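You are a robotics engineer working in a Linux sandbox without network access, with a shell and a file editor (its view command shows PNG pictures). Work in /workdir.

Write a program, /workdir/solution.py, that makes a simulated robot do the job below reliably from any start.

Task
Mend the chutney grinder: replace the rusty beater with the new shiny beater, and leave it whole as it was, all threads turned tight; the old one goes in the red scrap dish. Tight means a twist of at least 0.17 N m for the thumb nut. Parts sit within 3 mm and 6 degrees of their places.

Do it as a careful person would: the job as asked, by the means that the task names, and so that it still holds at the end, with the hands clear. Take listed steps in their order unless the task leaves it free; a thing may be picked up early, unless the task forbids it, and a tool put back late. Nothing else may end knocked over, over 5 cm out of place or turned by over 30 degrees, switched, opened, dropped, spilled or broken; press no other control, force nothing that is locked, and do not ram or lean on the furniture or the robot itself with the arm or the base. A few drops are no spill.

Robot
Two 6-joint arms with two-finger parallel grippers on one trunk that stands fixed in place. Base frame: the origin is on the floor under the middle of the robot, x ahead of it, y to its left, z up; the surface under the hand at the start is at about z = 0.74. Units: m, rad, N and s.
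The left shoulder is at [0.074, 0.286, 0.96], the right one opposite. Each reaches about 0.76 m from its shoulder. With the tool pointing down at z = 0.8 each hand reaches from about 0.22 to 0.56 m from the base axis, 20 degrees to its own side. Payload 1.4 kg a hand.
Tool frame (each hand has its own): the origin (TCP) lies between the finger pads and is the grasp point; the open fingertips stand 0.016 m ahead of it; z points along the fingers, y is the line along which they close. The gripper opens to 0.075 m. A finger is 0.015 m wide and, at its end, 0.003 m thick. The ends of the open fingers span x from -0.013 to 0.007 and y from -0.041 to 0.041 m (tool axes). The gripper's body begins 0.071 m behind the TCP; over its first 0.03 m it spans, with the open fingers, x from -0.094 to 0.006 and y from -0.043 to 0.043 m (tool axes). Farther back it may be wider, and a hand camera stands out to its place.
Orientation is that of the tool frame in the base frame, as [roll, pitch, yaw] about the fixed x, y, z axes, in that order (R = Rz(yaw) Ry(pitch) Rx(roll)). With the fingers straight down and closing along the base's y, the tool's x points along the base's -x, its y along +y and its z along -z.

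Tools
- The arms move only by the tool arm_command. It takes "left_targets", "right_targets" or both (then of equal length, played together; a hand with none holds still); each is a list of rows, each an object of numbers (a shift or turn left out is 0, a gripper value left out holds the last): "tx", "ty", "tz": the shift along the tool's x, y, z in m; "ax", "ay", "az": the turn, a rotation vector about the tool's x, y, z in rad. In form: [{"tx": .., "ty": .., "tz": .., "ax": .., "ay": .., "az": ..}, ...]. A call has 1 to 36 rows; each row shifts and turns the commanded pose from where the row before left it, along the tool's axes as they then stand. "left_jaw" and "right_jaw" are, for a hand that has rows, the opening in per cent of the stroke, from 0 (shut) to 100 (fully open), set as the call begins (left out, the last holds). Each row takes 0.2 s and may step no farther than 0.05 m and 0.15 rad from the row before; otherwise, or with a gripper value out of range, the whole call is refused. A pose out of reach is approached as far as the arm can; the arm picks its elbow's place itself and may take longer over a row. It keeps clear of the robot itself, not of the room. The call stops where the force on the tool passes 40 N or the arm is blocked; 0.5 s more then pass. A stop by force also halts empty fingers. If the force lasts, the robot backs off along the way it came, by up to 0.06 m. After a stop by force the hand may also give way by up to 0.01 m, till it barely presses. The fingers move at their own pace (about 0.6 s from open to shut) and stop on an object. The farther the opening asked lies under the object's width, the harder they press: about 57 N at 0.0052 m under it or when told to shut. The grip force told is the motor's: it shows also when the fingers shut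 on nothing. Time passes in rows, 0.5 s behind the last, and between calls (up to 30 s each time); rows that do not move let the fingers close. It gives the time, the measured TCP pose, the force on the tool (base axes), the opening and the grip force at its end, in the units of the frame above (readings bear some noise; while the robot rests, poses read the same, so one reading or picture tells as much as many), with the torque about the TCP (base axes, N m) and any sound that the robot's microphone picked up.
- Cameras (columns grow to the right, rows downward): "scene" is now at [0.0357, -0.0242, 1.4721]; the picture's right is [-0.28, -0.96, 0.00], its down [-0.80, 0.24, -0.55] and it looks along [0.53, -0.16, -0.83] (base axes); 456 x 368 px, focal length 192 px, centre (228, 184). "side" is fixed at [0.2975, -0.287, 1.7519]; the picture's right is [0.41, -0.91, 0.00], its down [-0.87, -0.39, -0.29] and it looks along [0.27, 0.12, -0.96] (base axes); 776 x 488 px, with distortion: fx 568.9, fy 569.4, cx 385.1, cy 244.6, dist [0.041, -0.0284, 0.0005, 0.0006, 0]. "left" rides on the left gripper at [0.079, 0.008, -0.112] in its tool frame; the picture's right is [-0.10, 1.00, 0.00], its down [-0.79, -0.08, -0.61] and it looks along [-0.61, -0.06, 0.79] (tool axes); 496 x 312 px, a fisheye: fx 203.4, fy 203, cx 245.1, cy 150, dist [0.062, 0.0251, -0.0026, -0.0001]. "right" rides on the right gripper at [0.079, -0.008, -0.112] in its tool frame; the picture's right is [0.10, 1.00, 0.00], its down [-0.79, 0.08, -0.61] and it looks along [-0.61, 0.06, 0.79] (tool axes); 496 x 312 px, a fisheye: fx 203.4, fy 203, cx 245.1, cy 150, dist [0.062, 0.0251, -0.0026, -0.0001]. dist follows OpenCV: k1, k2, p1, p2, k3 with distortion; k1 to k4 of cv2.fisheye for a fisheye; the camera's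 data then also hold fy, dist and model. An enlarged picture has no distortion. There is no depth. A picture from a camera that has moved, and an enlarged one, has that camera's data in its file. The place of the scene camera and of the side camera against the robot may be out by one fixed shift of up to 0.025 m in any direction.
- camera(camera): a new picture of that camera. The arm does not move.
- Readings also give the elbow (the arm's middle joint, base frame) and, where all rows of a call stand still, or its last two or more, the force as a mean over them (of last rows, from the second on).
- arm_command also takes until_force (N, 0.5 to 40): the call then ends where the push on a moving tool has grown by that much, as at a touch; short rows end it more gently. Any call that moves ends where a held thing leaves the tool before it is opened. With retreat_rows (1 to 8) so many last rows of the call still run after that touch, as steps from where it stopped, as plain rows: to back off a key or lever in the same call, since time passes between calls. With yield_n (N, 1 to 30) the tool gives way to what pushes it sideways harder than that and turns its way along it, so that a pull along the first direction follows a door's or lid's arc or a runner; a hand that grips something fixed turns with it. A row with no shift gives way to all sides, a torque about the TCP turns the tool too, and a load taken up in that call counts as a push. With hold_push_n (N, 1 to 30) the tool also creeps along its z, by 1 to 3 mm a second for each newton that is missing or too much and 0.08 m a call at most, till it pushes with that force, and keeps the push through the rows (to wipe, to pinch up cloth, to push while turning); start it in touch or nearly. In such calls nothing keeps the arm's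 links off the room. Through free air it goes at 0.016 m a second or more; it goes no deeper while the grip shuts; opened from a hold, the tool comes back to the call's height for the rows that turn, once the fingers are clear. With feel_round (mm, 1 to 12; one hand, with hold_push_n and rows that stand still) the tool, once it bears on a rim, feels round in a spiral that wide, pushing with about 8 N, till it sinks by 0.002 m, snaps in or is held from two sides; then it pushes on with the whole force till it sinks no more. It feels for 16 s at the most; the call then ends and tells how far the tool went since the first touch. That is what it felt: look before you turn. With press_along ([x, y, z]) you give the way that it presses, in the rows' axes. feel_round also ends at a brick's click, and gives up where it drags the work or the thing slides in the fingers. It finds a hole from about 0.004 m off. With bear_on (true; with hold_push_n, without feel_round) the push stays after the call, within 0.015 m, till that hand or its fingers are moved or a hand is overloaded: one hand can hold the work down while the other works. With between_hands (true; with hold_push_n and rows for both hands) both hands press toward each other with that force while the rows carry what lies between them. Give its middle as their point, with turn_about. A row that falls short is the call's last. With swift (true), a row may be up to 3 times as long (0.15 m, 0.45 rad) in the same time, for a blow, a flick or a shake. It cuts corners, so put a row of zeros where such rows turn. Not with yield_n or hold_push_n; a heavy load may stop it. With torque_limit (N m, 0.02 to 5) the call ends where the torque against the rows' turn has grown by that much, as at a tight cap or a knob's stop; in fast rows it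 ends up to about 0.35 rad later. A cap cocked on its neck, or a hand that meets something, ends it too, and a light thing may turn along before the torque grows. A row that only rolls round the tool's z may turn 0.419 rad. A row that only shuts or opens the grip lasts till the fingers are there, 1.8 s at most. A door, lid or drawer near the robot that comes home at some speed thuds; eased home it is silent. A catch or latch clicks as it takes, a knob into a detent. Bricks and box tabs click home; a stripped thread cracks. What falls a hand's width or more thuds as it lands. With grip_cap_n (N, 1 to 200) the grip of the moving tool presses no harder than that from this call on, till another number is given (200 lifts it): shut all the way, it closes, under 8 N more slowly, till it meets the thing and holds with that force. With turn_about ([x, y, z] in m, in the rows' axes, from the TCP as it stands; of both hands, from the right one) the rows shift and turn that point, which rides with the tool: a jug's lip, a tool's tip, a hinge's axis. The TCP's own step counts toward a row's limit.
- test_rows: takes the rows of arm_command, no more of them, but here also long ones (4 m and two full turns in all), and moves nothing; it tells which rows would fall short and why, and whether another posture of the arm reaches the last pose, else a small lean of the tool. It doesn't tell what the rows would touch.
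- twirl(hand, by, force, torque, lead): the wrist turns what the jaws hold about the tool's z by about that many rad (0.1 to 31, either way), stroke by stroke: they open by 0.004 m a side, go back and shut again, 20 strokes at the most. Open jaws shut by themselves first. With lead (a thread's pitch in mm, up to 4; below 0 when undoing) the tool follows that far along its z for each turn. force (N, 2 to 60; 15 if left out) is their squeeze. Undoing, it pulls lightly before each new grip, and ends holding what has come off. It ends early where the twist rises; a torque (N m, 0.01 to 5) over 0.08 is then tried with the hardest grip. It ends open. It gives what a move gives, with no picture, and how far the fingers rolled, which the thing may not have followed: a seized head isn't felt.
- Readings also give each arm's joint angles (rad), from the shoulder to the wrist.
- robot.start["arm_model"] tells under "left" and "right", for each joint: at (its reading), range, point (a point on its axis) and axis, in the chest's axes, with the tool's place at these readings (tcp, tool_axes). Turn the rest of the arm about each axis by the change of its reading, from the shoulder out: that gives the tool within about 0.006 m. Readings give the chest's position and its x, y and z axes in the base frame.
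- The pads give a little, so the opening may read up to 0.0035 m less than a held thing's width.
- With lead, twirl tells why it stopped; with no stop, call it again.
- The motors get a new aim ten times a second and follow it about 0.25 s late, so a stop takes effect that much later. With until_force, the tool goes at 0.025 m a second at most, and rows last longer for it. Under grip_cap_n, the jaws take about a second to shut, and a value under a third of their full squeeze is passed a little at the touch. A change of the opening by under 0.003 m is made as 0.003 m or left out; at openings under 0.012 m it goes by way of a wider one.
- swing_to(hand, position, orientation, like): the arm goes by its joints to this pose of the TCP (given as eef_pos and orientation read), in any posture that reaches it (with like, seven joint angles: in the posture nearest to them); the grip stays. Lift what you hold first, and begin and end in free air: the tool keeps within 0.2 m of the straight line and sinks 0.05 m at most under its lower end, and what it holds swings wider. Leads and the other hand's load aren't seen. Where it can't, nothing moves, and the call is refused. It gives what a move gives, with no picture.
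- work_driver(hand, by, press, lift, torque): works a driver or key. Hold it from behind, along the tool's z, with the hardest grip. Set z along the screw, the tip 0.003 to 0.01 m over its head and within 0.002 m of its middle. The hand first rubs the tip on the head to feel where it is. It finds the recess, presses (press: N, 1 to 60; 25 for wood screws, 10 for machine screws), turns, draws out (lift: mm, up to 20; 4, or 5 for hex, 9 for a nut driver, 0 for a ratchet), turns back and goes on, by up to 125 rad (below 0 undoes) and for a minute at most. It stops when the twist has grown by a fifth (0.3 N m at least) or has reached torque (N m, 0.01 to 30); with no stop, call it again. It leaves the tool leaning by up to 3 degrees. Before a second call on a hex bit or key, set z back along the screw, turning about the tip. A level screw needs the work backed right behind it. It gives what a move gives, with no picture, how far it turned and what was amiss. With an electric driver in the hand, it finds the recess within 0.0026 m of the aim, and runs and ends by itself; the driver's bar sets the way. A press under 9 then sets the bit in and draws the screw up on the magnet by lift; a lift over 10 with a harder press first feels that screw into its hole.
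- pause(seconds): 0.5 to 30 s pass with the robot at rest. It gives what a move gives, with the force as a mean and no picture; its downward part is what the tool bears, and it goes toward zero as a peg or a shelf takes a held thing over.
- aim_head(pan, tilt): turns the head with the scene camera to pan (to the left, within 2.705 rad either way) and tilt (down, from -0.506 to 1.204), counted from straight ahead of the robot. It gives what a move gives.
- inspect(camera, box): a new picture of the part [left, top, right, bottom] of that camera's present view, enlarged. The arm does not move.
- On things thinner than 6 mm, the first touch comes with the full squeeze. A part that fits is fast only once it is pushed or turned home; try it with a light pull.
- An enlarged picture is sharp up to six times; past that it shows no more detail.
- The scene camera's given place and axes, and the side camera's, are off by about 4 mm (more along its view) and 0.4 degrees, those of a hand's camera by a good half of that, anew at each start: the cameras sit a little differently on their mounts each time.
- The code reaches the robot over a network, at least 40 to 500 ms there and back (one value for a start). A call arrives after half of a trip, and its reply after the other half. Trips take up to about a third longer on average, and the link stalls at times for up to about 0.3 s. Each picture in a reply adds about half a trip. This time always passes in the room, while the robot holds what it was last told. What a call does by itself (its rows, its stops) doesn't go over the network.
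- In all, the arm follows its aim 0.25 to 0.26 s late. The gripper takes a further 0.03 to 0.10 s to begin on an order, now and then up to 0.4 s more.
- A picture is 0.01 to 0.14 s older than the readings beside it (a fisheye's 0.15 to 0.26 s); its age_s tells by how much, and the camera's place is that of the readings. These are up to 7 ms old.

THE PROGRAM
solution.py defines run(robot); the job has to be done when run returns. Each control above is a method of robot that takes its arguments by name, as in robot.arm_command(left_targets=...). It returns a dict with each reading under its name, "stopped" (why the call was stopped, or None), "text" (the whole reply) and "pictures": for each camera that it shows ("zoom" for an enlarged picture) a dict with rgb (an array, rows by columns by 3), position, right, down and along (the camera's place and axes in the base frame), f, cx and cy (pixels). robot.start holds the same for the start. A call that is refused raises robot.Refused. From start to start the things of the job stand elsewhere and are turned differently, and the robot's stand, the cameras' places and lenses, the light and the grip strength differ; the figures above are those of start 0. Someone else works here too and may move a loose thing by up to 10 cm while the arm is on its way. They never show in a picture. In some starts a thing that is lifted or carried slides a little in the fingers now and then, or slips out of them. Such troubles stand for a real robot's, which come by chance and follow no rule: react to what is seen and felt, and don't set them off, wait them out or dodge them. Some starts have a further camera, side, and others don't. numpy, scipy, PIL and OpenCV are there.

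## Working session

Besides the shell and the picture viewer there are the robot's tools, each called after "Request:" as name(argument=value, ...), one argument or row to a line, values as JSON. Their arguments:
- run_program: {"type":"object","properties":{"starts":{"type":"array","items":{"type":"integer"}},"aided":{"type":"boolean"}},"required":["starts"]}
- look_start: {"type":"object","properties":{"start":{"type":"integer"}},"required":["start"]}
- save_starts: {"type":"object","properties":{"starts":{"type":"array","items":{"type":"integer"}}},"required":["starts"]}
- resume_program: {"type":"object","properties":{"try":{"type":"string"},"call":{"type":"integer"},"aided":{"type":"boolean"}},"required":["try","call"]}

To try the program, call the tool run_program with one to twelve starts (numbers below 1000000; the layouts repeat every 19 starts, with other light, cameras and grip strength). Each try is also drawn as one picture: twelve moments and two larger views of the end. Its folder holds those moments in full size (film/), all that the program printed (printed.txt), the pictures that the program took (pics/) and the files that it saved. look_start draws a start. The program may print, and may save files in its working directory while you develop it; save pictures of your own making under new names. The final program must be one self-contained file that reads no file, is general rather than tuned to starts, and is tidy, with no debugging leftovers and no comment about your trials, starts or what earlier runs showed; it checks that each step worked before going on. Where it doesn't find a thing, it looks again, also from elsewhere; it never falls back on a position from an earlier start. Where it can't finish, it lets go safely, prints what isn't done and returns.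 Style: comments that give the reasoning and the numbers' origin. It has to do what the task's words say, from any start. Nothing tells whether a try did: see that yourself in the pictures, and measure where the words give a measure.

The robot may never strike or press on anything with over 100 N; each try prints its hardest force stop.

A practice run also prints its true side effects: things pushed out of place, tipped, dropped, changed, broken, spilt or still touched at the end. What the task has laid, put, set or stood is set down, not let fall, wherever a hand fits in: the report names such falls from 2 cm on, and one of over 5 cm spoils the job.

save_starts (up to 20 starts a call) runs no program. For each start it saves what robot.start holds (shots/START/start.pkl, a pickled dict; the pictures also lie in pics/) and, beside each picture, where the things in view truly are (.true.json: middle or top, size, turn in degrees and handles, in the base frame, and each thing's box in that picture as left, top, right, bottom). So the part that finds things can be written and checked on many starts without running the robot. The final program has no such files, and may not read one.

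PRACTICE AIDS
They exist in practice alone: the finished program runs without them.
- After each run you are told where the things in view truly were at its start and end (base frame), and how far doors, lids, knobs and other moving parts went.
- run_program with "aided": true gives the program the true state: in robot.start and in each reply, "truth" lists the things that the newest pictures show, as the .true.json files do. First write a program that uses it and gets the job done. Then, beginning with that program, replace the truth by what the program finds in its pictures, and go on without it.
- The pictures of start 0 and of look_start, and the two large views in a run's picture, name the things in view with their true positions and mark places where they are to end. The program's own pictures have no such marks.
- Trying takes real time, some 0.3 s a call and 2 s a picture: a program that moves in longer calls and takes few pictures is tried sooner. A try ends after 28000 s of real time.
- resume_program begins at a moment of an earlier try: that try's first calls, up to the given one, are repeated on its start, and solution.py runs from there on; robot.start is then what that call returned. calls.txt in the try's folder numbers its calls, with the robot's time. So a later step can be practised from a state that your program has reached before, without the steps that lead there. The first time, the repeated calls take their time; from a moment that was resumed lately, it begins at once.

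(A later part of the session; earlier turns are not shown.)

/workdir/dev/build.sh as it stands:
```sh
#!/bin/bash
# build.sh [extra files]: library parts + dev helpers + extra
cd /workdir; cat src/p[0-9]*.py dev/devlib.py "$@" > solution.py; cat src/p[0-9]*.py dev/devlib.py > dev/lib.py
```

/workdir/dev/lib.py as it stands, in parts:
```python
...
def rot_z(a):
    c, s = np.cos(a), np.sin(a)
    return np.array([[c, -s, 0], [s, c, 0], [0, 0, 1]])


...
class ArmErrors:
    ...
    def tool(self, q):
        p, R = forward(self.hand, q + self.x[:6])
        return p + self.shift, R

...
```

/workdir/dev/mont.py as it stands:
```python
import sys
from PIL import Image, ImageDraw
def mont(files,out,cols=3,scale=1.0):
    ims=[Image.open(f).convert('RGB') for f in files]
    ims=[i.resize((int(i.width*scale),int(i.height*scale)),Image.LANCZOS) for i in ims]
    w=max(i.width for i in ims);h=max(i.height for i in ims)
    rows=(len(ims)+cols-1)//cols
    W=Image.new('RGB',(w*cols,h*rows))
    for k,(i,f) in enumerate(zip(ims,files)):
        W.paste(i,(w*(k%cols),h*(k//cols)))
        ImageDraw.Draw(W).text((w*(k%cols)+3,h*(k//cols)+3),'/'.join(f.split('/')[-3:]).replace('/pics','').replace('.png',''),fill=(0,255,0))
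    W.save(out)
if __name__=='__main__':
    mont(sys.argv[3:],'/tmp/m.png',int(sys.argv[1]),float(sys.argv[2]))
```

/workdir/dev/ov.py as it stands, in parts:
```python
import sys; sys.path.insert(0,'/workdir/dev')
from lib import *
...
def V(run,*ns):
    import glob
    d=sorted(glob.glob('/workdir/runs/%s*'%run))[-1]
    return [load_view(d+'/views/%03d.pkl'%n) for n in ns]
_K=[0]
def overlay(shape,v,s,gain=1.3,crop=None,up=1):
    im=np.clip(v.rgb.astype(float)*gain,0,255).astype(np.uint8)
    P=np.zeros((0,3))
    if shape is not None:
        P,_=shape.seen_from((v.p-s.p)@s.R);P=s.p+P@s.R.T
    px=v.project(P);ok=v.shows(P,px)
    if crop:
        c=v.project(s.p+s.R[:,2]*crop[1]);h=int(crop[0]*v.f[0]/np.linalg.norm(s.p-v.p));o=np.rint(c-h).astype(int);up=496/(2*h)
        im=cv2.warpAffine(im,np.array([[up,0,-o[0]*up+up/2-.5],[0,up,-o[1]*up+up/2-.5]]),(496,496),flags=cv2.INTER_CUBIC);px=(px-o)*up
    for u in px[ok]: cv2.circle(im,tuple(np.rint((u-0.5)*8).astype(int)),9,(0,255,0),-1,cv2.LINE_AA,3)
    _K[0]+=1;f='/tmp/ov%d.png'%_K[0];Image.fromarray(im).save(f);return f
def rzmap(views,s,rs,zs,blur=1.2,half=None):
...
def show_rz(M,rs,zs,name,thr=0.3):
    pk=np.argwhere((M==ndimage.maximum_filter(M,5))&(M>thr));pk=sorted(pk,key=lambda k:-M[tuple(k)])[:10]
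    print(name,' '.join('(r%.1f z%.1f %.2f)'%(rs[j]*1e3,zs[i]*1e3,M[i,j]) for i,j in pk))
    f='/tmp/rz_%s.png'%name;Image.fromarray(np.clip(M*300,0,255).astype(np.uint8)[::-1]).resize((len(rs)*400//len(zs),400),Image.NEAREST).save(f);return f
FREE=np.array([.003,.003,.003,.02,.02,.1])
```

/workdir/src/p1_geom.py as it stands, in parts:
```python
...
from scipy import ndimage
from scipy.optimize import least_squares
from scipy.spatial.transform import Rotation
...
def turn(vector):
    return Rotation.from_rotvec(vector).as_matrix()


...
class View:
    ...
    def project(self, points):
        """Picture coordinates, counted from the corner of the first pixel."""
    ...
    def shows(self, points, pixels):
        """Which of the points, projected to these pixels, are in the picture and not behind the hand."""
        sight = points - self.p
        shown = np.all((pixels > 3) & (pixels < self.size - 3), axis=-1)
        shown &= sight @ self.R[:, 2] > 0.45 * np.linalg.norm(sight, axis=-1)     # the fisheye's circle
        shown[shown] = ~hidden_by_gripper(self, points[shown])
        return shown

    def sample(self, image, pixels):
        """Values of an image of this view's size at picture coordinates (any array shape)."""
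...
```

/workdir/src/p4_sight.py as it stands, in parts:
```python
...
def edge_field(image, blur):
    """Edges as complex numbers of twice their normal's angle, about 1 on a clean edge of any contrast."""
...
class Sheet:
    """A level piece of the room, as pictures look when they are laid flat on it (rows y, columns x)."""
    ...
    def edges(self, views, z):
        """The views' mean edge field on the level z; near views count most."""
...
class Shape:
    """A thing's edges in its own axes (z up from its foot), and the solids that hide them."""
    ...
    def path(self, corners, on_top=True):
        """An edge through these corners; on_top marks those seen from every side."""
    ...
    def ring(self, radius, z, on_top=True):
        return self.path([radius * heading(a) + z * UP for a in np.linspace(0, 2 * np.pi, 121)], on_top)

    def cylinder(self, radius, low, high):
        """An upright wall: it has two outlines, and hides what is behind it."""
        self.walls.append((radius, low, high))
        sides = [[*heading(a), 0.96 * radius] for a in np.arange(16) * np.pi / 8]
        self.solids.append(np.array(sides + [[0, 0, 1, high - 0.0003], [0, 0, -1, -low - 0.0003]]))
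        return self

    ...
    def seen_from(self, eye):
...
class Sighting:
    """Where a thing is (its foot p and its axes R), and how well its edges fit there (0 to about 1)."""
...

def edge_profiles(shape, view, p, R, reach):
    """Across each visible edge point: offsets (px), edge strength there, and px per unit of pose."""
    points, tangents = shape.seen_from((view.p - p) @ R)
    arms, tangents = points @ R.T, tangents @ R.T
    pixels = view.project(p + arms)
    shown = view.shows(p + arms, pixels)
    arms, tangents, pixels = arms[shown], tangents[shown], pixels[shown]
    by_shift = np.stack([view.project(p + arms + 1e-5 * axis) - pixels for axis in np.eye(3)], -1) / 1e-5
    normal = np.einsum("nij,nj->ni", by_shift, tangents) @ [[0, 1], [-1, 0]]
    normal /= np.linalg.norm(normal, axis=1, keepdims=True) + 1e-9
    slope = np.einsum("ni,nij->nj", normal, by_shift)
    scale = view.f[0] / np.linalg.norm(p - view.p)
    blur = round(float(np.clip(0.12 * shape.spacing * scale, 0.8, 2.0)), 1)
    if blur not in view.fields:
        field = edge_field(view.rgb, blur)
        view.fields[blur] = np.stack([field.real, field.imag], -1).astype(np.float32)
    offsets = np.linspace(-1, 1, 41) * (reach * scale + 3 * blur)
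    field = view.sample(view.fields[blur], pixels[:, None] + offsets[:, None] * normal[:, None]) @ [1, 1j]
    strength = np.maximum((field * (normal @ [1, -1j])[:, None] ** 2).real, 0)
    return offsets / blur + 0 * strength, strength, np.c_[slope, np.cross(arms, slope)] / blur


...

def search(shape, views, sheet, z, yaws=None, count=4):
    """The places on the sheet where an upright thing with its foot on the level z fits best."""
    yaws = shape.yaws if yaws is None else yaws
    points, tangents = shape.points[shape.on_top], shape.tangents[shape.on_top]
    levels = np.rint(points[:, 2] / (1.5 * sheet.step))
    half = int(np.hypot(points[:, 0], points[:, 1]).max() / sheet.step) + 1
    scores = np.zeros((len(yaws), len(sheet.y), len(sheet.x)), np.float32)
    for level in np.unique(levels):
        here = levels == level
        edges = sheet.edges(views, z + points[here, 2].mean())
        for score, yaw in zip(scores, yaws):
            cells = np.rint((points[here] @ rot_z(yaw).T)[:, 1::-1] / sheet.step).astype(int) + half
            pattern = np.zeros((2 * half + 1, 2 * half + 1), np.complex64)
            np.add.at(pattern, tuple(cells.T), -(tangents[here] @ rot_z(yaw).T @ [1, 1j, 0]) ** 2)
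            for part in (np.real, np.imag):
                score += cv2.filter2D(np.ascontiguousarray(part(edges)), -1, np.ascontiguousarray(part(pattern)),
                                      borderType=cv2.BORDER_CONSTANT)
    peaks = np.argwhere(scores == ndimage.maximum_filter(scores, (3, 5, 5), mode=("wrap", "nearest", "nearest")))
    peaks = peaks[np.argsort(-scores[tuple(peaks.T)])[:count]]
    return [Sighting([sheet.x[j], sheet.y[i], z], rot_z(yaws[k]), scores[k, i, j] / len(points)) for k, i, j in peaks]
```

View /tmp/m.png

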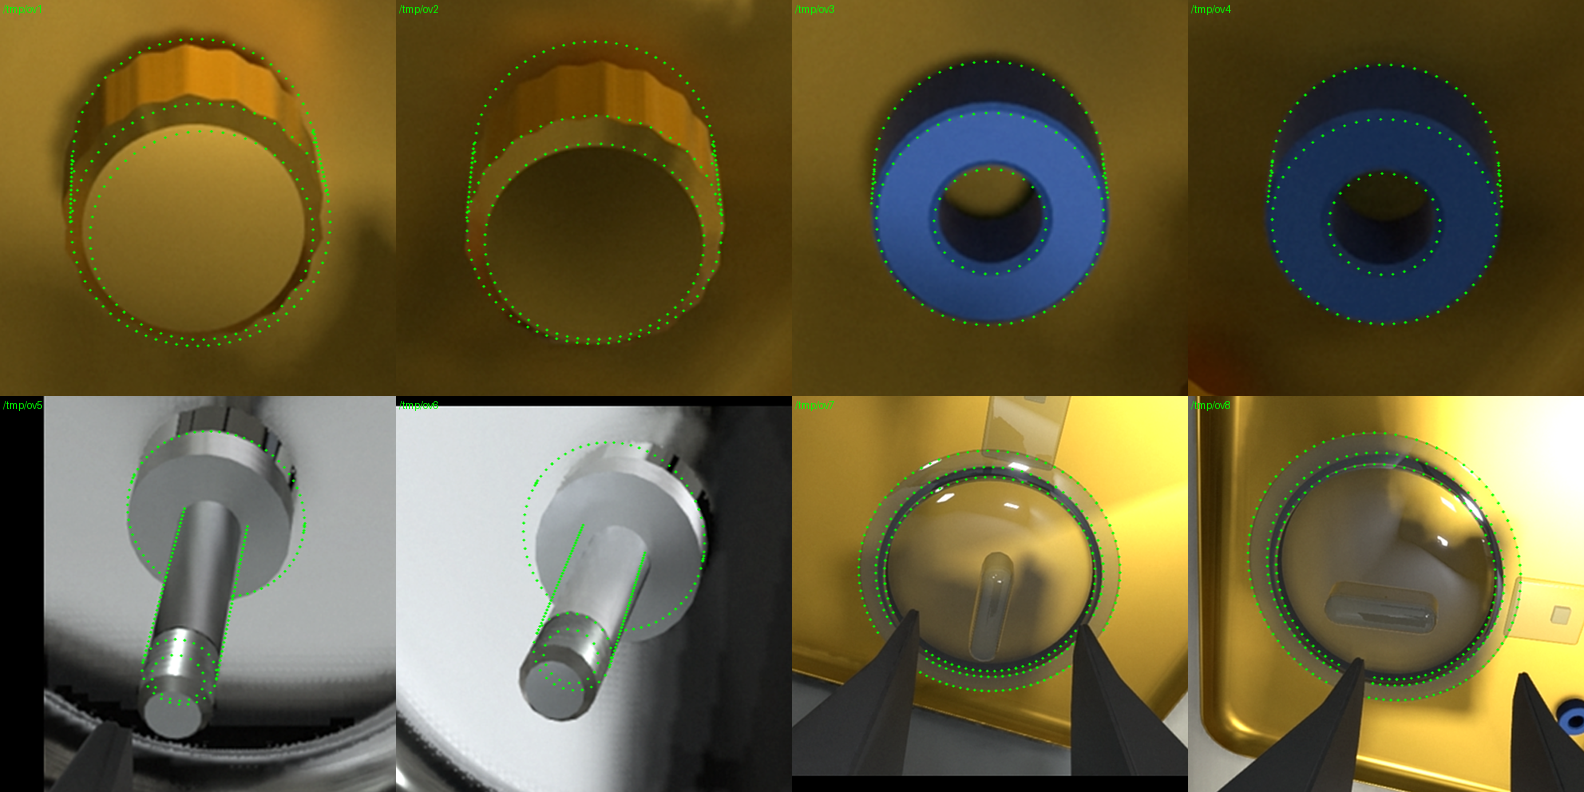

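View /tmp/m1.png

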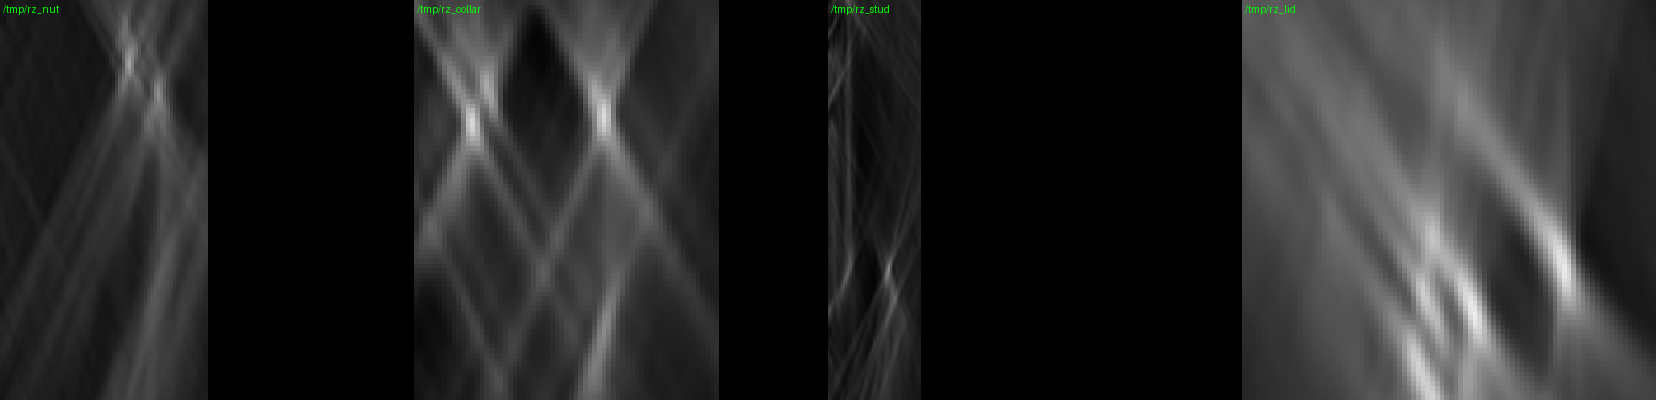

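```bash
cd /workdir && python3 - <<'E'
s=open('src/p4_sight.py').read()
a=s.index('def edge_profiles'); b=s.index('def search(')
s=s[:a]+'''def edge_profiles(shape, view, p, R, nudge, reach):
    """Across each visible edge point: offsets, the edge strength there, and how the offset grows
    with the pose and with a nudge of the picture (in rad). Offsets count in widths of the blur."""
    points, tangents = shape.seen_from((view.p - p) @ R)
    arms, tangents = points @ R.T, tangents @ R.T
    pixels = view.project(p + arms)
    shown = view.shows(p + arms, pixels)
    arms, tangents, pixels = arms[shown], tangents[shown], pixels[shown]
    by_shift = np.stack([view.project(p + arms + 1e-5 * axis) - pixels for axis in np.eye(3)], -1) / 1e-5
    normal = np.einsum("nij,nj->ni", by_shift, tangents) @ [[0, 1], [-1, 0]]
    normal /= np.linalg.norm(normal, axis=1, keepdims=True) + 1e-9
    slope = np.einsum("ni,nij->nj", normal, by_shift)
    scale = view.f[0] / np.linalg.norm(p - view.p)
    blur = float(np.clip(np.round(0.3 * shape.spacing * scale) * 0.4, 0.8, 2.0))
    if blur not in view.fields:
        field = edge_field(view.rgb, blur)
        view.fields[blur] = np.stack([field.real, field.imag], -1).astype(np.float32)
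    offsets = np.linspace(-1, 1, 41) * (reach * scale + 3 * blur)
    across = (pixels + nudge * view.f)[:, None] + offsets[:, None] * normal[:, None]
    strength = np.maximum((view.sample(view.fields[blur], across) @ [1, 1j] * (normal @ [1, -1j])[:, None] ** 2).real, 0)
    return offsets / blur + 0 * strength, strength, np.c_[slope, np.cross(arms, slope)] / blur, normal * view.f / blur


def refine(shape, views, start, spread, reach):
    """Pulls a sighting onto the edges in the views.

    spread tells how far it may be off (x, y, z, then the three turns); reach is how far round each
    edge point the search goes. Each point is drawn to the edges near it, over a narrowing range.
    The gears' play leaves each picture out by about 0.003 rad, so each may shift by itself too.
    """
    spread = np.r_[spread, np.full(2 * len(views), 0.003 if len(views) > 1 else 1e-6)]
    p, R, x = start.p, start.R, np.zeros(len(spread))
    for share in (1.0, 0.5, 0.2, 0.0):
        parts = [edge_profiles(shape, view, p, R, x[6 + 2 * i:8 + 2 * i], share * reach) for i, view in enumerate(views)]
        offsets, strength, by_pose, by_nudge = zip(*parts)
        offsets, strength = np.concatenate(offsets), np.concatenate(strength)
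        slopes = np.c_[np.concatenate(by_pose), block_diag(*by_nudge)]
        if len(slopes) < 15:
            return Sighting(start.p, start.R)
        step = np.zeros(len(x))
        for narrow in (0.5, 0.5, 0.35, 0.35, 0.25, 0.25):
            width = np.maximum(narrow * offsets[:, -1], 1.0)
            pull = strength ** 3 * np.exp(-0.5 * ((offsets - (slopes @ step)[:, None]) / width[:, None]) ** 2)
            target = (pull * offsets).sum(1) / (pull.sum(1) + 1e-9)
            # Neighbouring points err alike, so each counts for less than its own width would say.
            weight = 0.3 * pull.max(1) / (pull.max(1) + 0.1) / width ** 2
            normal = slopes.T @ (weight[:, None] * slopes) + np.diag(spread ** -2.0)
            step = np.linalg.solve(normal, slopes.T @ (weight * target) - x / spread ** 2)
        x += step
        p, R = start.p + x[:3], turn(x[3:6]) @ start.R
    near = np.abs(offsets - (slopes @ step)[:, None]) < 0.6
    found = Sighting(p, R, float((strength * near).max(1).sum() / (len(slopes) + 10)))
    found.nudges = x[6:].reshape(-1, 2)  # DEV
    return found


'''+s[b:]
open('src/p4_sight.py','w').write(s)
s=open('src/p1_geom.py').read()
s=s.replace("from scipy.optimize","from scipy.linalg import block_diag\nfrom scipy.optimize")
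open('src/p1_geom.py','w').write(s)
s=open('dev/ov.py').read()
s=s.replace("def overlay(","def nudged(views,s):\n    import copy\n    out=[]\n    for v,n in zip(views,s.nudges):\n        w=copy.copy(v);w.c=v.c+n*v.f;out.append(w)\n    return out\ndef overlay(")
s+='''
def go(name,shape,views,near,z,rad,rs=None,zs=None,spread=FREE,step=0.0005,crop=None,fs=None,gs=None,pick=slice(1,4,2),gain=1.3):
    near=np.array(near);t=time.time()
    c=search(shape,views,Sheet(near-rad,near+rad,step),z,count=3);t1=time.time()
    r=[refine(shape,views,s,spread,3*step) for s in c]
    s=max(r,key=lambda s:s.fit);print(name,[round(float(x.fit),2) for x in c],'->',s.p,np.degrees([s.yaw,s.tilt]).round(1),[round(x.fit,2) for x in r],'%.1f %.1f'%(t1-t,time.time()-t1),'nudge',np.abs(s.nudges).max().round(4))
    views=nudged(views,s)
    if rs is not None: gs.append(show_rz(rzmap(views,s,rs,zs),rs,zs,name))
    if fs is not None: fs.extend(overlay(shape,v,s,crop=crop,gain=gain) for v in views[pick])
    s.views=views
    return s
A=lambda a,b,d=0.2:np.arange(a,b,d)*1e-3
'''
open('dev/ov.py','w').write(s)
E
cat > /tmp/a.py <<'E'
import sys; sys.path.insert(0,'/workdir/dev')
from ov import *
fs=[];gs=[];K=dict(fs=fs,gs=gs)
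nut=Shape(0.001).ring(0.010,0.018).ring(0.0118,0.016).cylinder(0.0118,0.004,0.016)
go('nut',nut,V('034',*range(11,17)),[0.4744,-0.26],0.744,0.025,A(2,15),A(-3,22),crop=(0.02,0.009),**K)
col=Shape(0.001).ring(0.010,0.0093).ring(0.0043,0.009).ring(0.005,0.010).cylinder(0.010,0,0.009).ring(0.01,0.0005,False)
go('collar',col,V('034',*range(17,23)),[0.4356,-0.2557],0.744,0.025,A(2,15),A(-3,14),crop=(0.018,0.005),**K)
stud=Shape(0.001).ring(0.0028,0.040).ring(0.004,0.0388).cylinder(0.004,0,0.0388).ring(0.010,0).cylinder(0.010,-0.004,0)
go('stud',stud,V('034',*range(1,6)),[0.385,-0.09],0.799,0.03,A(1,15),A(-15,45),spread=np.array([.005,.005,.01,.2,.2,.1]),crop=(0.026,0.02),**K)
hub=Shape(0.001).ring(0.009,0.0172).ring(0.0043,0.017).ring(0.005,0.018).cylinder(0.009,0,0.017)
s=go('hub',hub,V('034',*range(23,29)),[0.324,-0.266],0.744,0.025,A(2,15),A(-3,22),crop=(0.045,0.005),**K)
S=Sheet(s.p-0.042,s.p+0.042,0.00025)
for z in (2,4,6,8,10,12,14):
    E=S.edges(s.views,s.p[2]+z*1e-3); f='/tmp/e%d.png'%z; Image.fromarray(np.clip(np.abs(E)*300,0,255).astype(np.uint8)[::-1]).save(f); gs.append(f)
fs+= [overlay(None,v,s,crop=(0.045,0.005),gain=1.8) for v in s.views[0:5:4]]
B=Sighting([0.578,-0.145,0.742],np.eye(3))
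fs+= [overlay(None,v,B,crop=(0.04,0.008),gain=1.1) for v in V('034',36,39)]
mont(fs,'/tmp/m.png',4,0.8);mont(gs,'/tmp/m1.png',4,1)
E
dev/build.sh; python3 /tmp/a.py
```

```text
nut [0.47, 0.08, 0.08] -> [ 0.4762 -0.2573  0.7455] [-0.3  1.1] [0.82, 0.18, 0.14] 0.2 0.3 nudge 0.0045
nut (r10.0 z18.0 1.01) (r11.8 z16.0 0.68) (r12.0 z4.8 0.43) (r11.8 z4.2 0.43) (r12.0 z14.0 0.40) (r11.4 z21.6 0.34) (r14.0 z10.4 0.32)
collar [0.6, 0.14, 0.13] -> [ 0.4379 -0.2549  0.7464] [1.1 1.1] [0.77, 0.18, 0.2] 0.1 0.2 nudge 0.0076
collar (r10.0 z9.2 0.92) (r4.4 z8.8 0.85) (r5.0 z10.4 0.59) (r10.0 z0.2 0.52) (r9.6 z-1.2 0.49) (r2.6 z4.6 0.42) (r11.8 z5.2 0.39) (r7.4 z2.6 0.38) (r2.2 z13.4 0.36) (r8.0 z4.2 0.34)
stud [0.18, 0.17, 0.12] -> [ 0.3828 -0.0959  0.7961] [1.3 5.9] [0.48, 0.84, 0.84] 0.2 0.2 nudge 0.0084
stud (r3.0 z40.2 0.80) (r10.0 z0.2 0.78) (r4.0 z38.6 0.69) (r4.0 z0.2 0.46) (r10.2 z-5.6 0.46) (r4.0 z29.2 0.40) (r10.4 z-11.8 0.35)
hub [0.46, 0.17, 0.13] -> [ 0.3245 -0.267   0.7464] [0.9 1.1] [0.81, 0.25, 0.24] 0.1 0.2 nudge 0.0038
hub (r4.4 z16.8 1.06) (r9.0 z17.2 0.89) (r5.0 z18.4 0.66) (r6.8 z12.0 0.45) (r6.6 z21.8 0.43) (r7.4 z13.2 0.40) (r2.4 z21.0 0.35) (r9.0 z8.6 0.35) (r2.8 z12.8 0.35) (r9.2 z9.8 0.35)
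```

View /tmp/m.png

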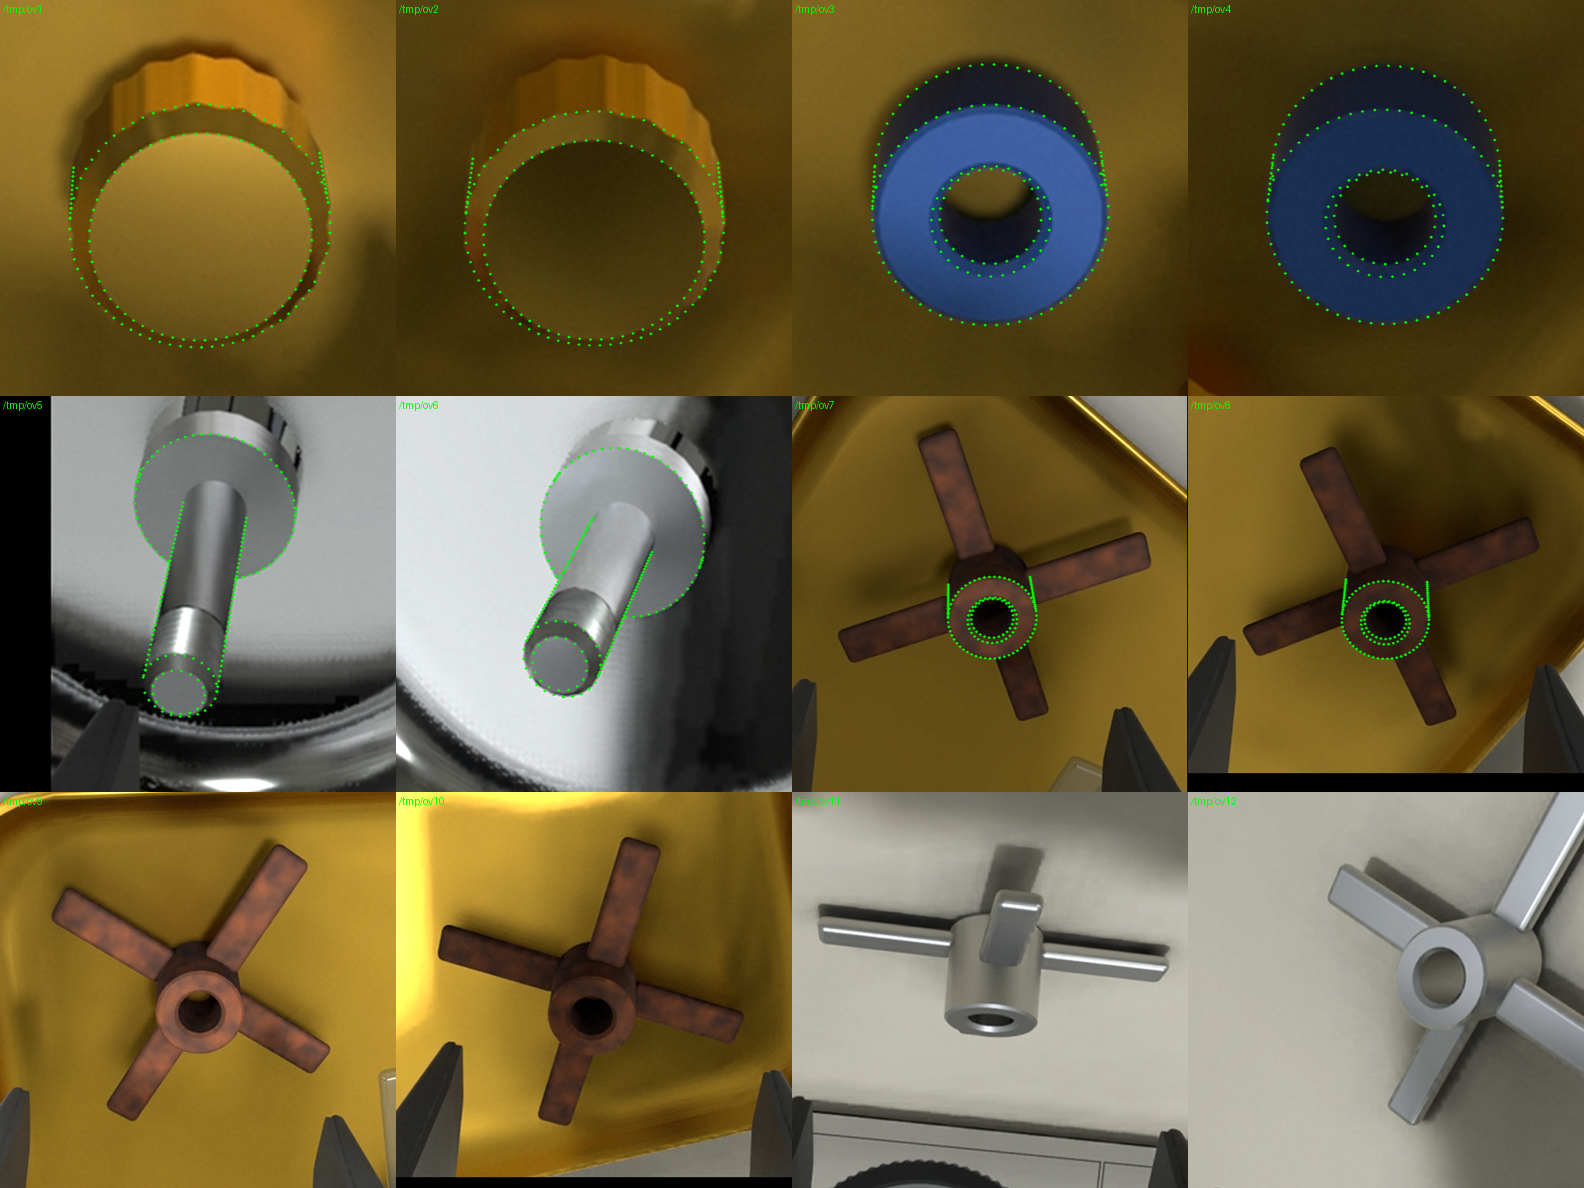

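View /tmp/m1.png

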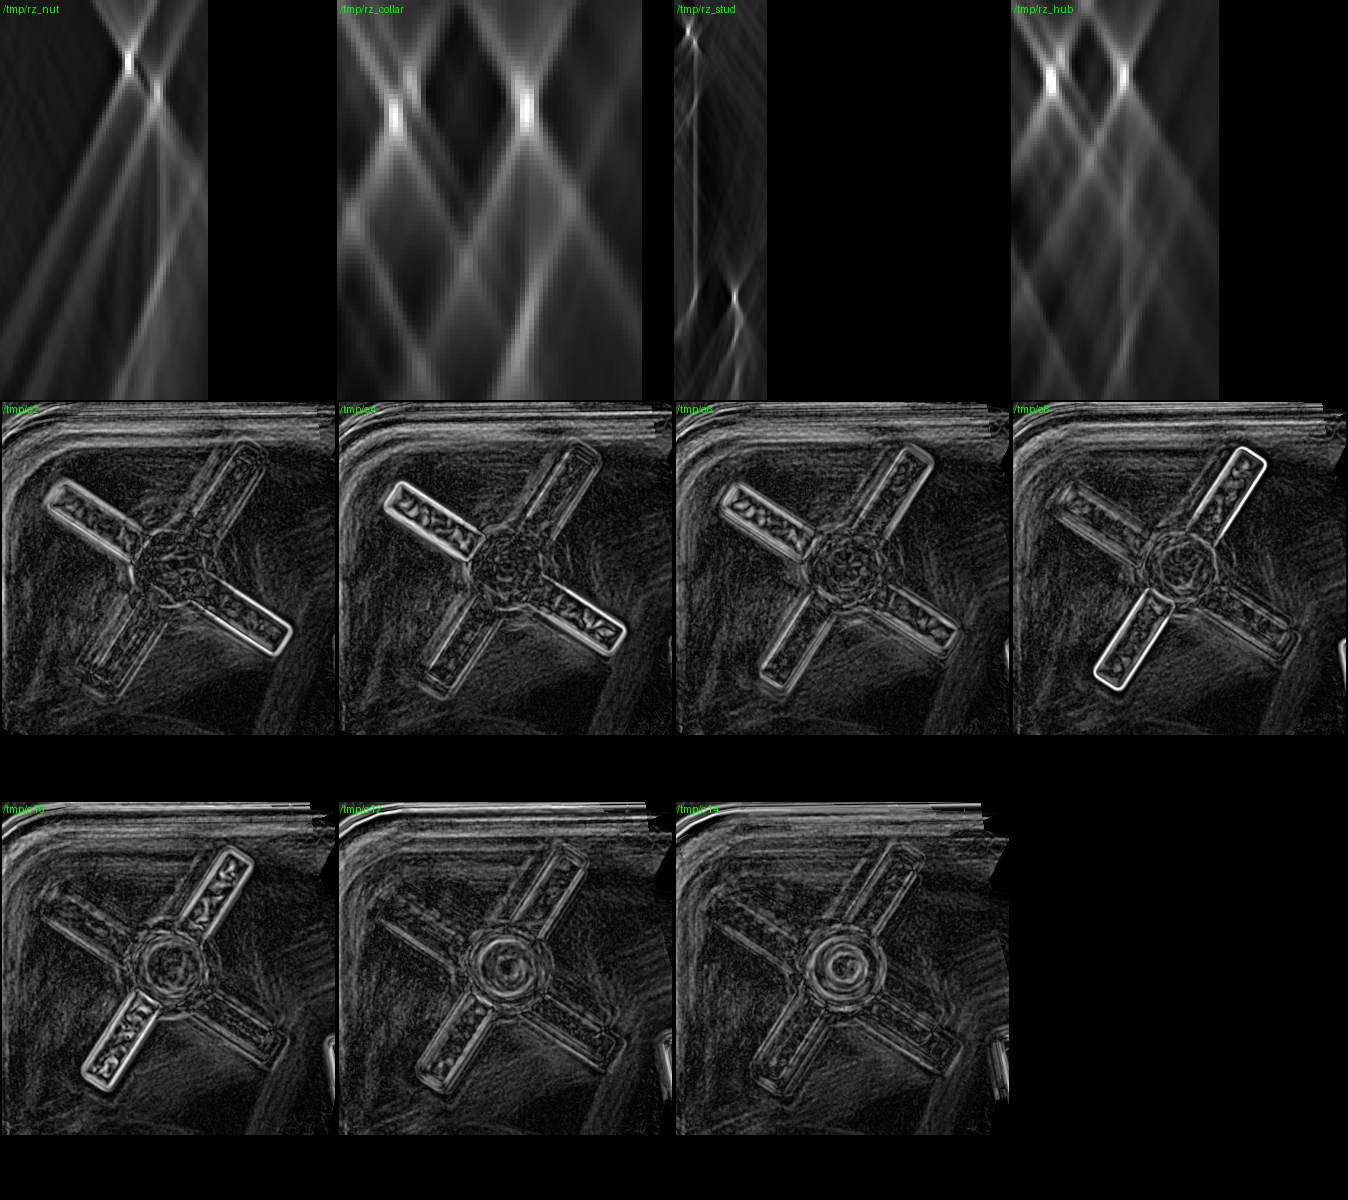

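```bash
cd /workdir && cat > /tmp/a.py <<'E'
import sys; sys.path.insert(0,'/workdir/dev')
from ov import *
import copy
fs=[];gs=[];K=dict(fs=fs,gs=gs)
def inframe(views,s,yaw):
    R=s.R@rot_z(yaw-s.yaw);out=[]
    for v in views:
        w=copy.copy(v);w.p=(v.p-s.p)@R;w.R=R.T@v.R;w.tool=((v.tool[0]-s.p)@R,R.T@v.tool[1]);out.append(w)
    return out
def levels(views,zs,lo,hi,step,tag):
    S=Sheet(lo,hi,step)
    for z in zs:
        E=S.edges(views,z*1e-3);im=np.repeat(np.clip(np.abs(E)*300,0,255).astype(np.uint8)[...,None],3,-1)
        for i,x in enumerate(S.x):
            if abs(x*100-round(x*100))<1e-6: im[:6 if round(x*100)%5 else 14,i]=(255,0,0)
        for i,y in enumerate(S.y):
            if abs(y*100-round(y*100))<1e-6: im[i,:6 if round(y*100)%5 else 14]=(255,0,0)
        f='/tmp/%s%d.png'%(tag,z); Image.fromarray(im[::-1]).save(f); gs.append(f)
lid=Shape(0.003).ring(0.0622,0.007).ring(0.0546,0.0034).ring(0.0502,0.005)
s=go('lid',lid,V('034',*range(29,35)),[0.396,-0.375],0.746,0.09,A(35,70,.4),A(-8,30,.4),step=0.001,crop=(0.1,0.01),**K)
levels(inframe(s.views,s,np.radians(101)),(4,8,12,18,28,36),(-0.07,-0.04),(0.11,0.04),0.0005,'lid')
rim=Shape(0.003).ring(0.0595,0.110).ring(0.055,0.110)
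s=go('rim',rim,V('034',*range(6,11)),[0.385,-0.09],0.748,0.09,A(35,75,.4),A(-10,125,.4),step=0.001,crop=(0.12,0.11),spread=np.array([.02,.02,.01,.2,.2,.1]),**K)
levels(inframe(s.views,s,np.radians(131)),(96,102,106,110),(-0.0,-0.04),(0.18,0.04),0.0005,'jar')
mont(fs,'/tmp/m.png',4,0.8);mont(gs[1:7]+gs[8:],'/tmp/m1.png',3,1.4)
E
python3 /tmp/a.py
```

```text
lid [0.59, 0.33, 0.33] -> [ 0.3988 -0.3776  0.7474] [0.4 0.8] [0.9, 0.44, 0.41] 0.5 0.3 nudge 0.0062
lid (r54.6 z3.2 0.94) (r62.2 z7.2 0.91) (r50.6 z4.4 0.80) (r50.6 z-3.2 0.77) (r51.0 z9.2 0.69) (r53.0 z-8.0 0.66) (r54.2 z-2.0 0.60) (r53.0 z20.0 0.45) (r57.0 z15.6 0.43) (r44.2 z18.4 0.42)
rim [0.43, 0.39, 0.19] -> [ 0.3817 -0.097   0.7494] [4.9 2.6] [0.55, 0.51, 0.28] 0.1 0.2 nudge 0.0047
rim (r56.6 z109.2 0.66) (r58.2 z106.4 0.63) (r42.2 z48.4 0.53) (r41.0 z51.6 0.52) (r41.0 z55.2 0.51) (r41.8 z40.4 0.51) (r41.4 z33.2 0.48) (r41.8 z30.8 0.48) (r55.4 z87.6 0.47) (r46.2 z40.4 0.46)
```

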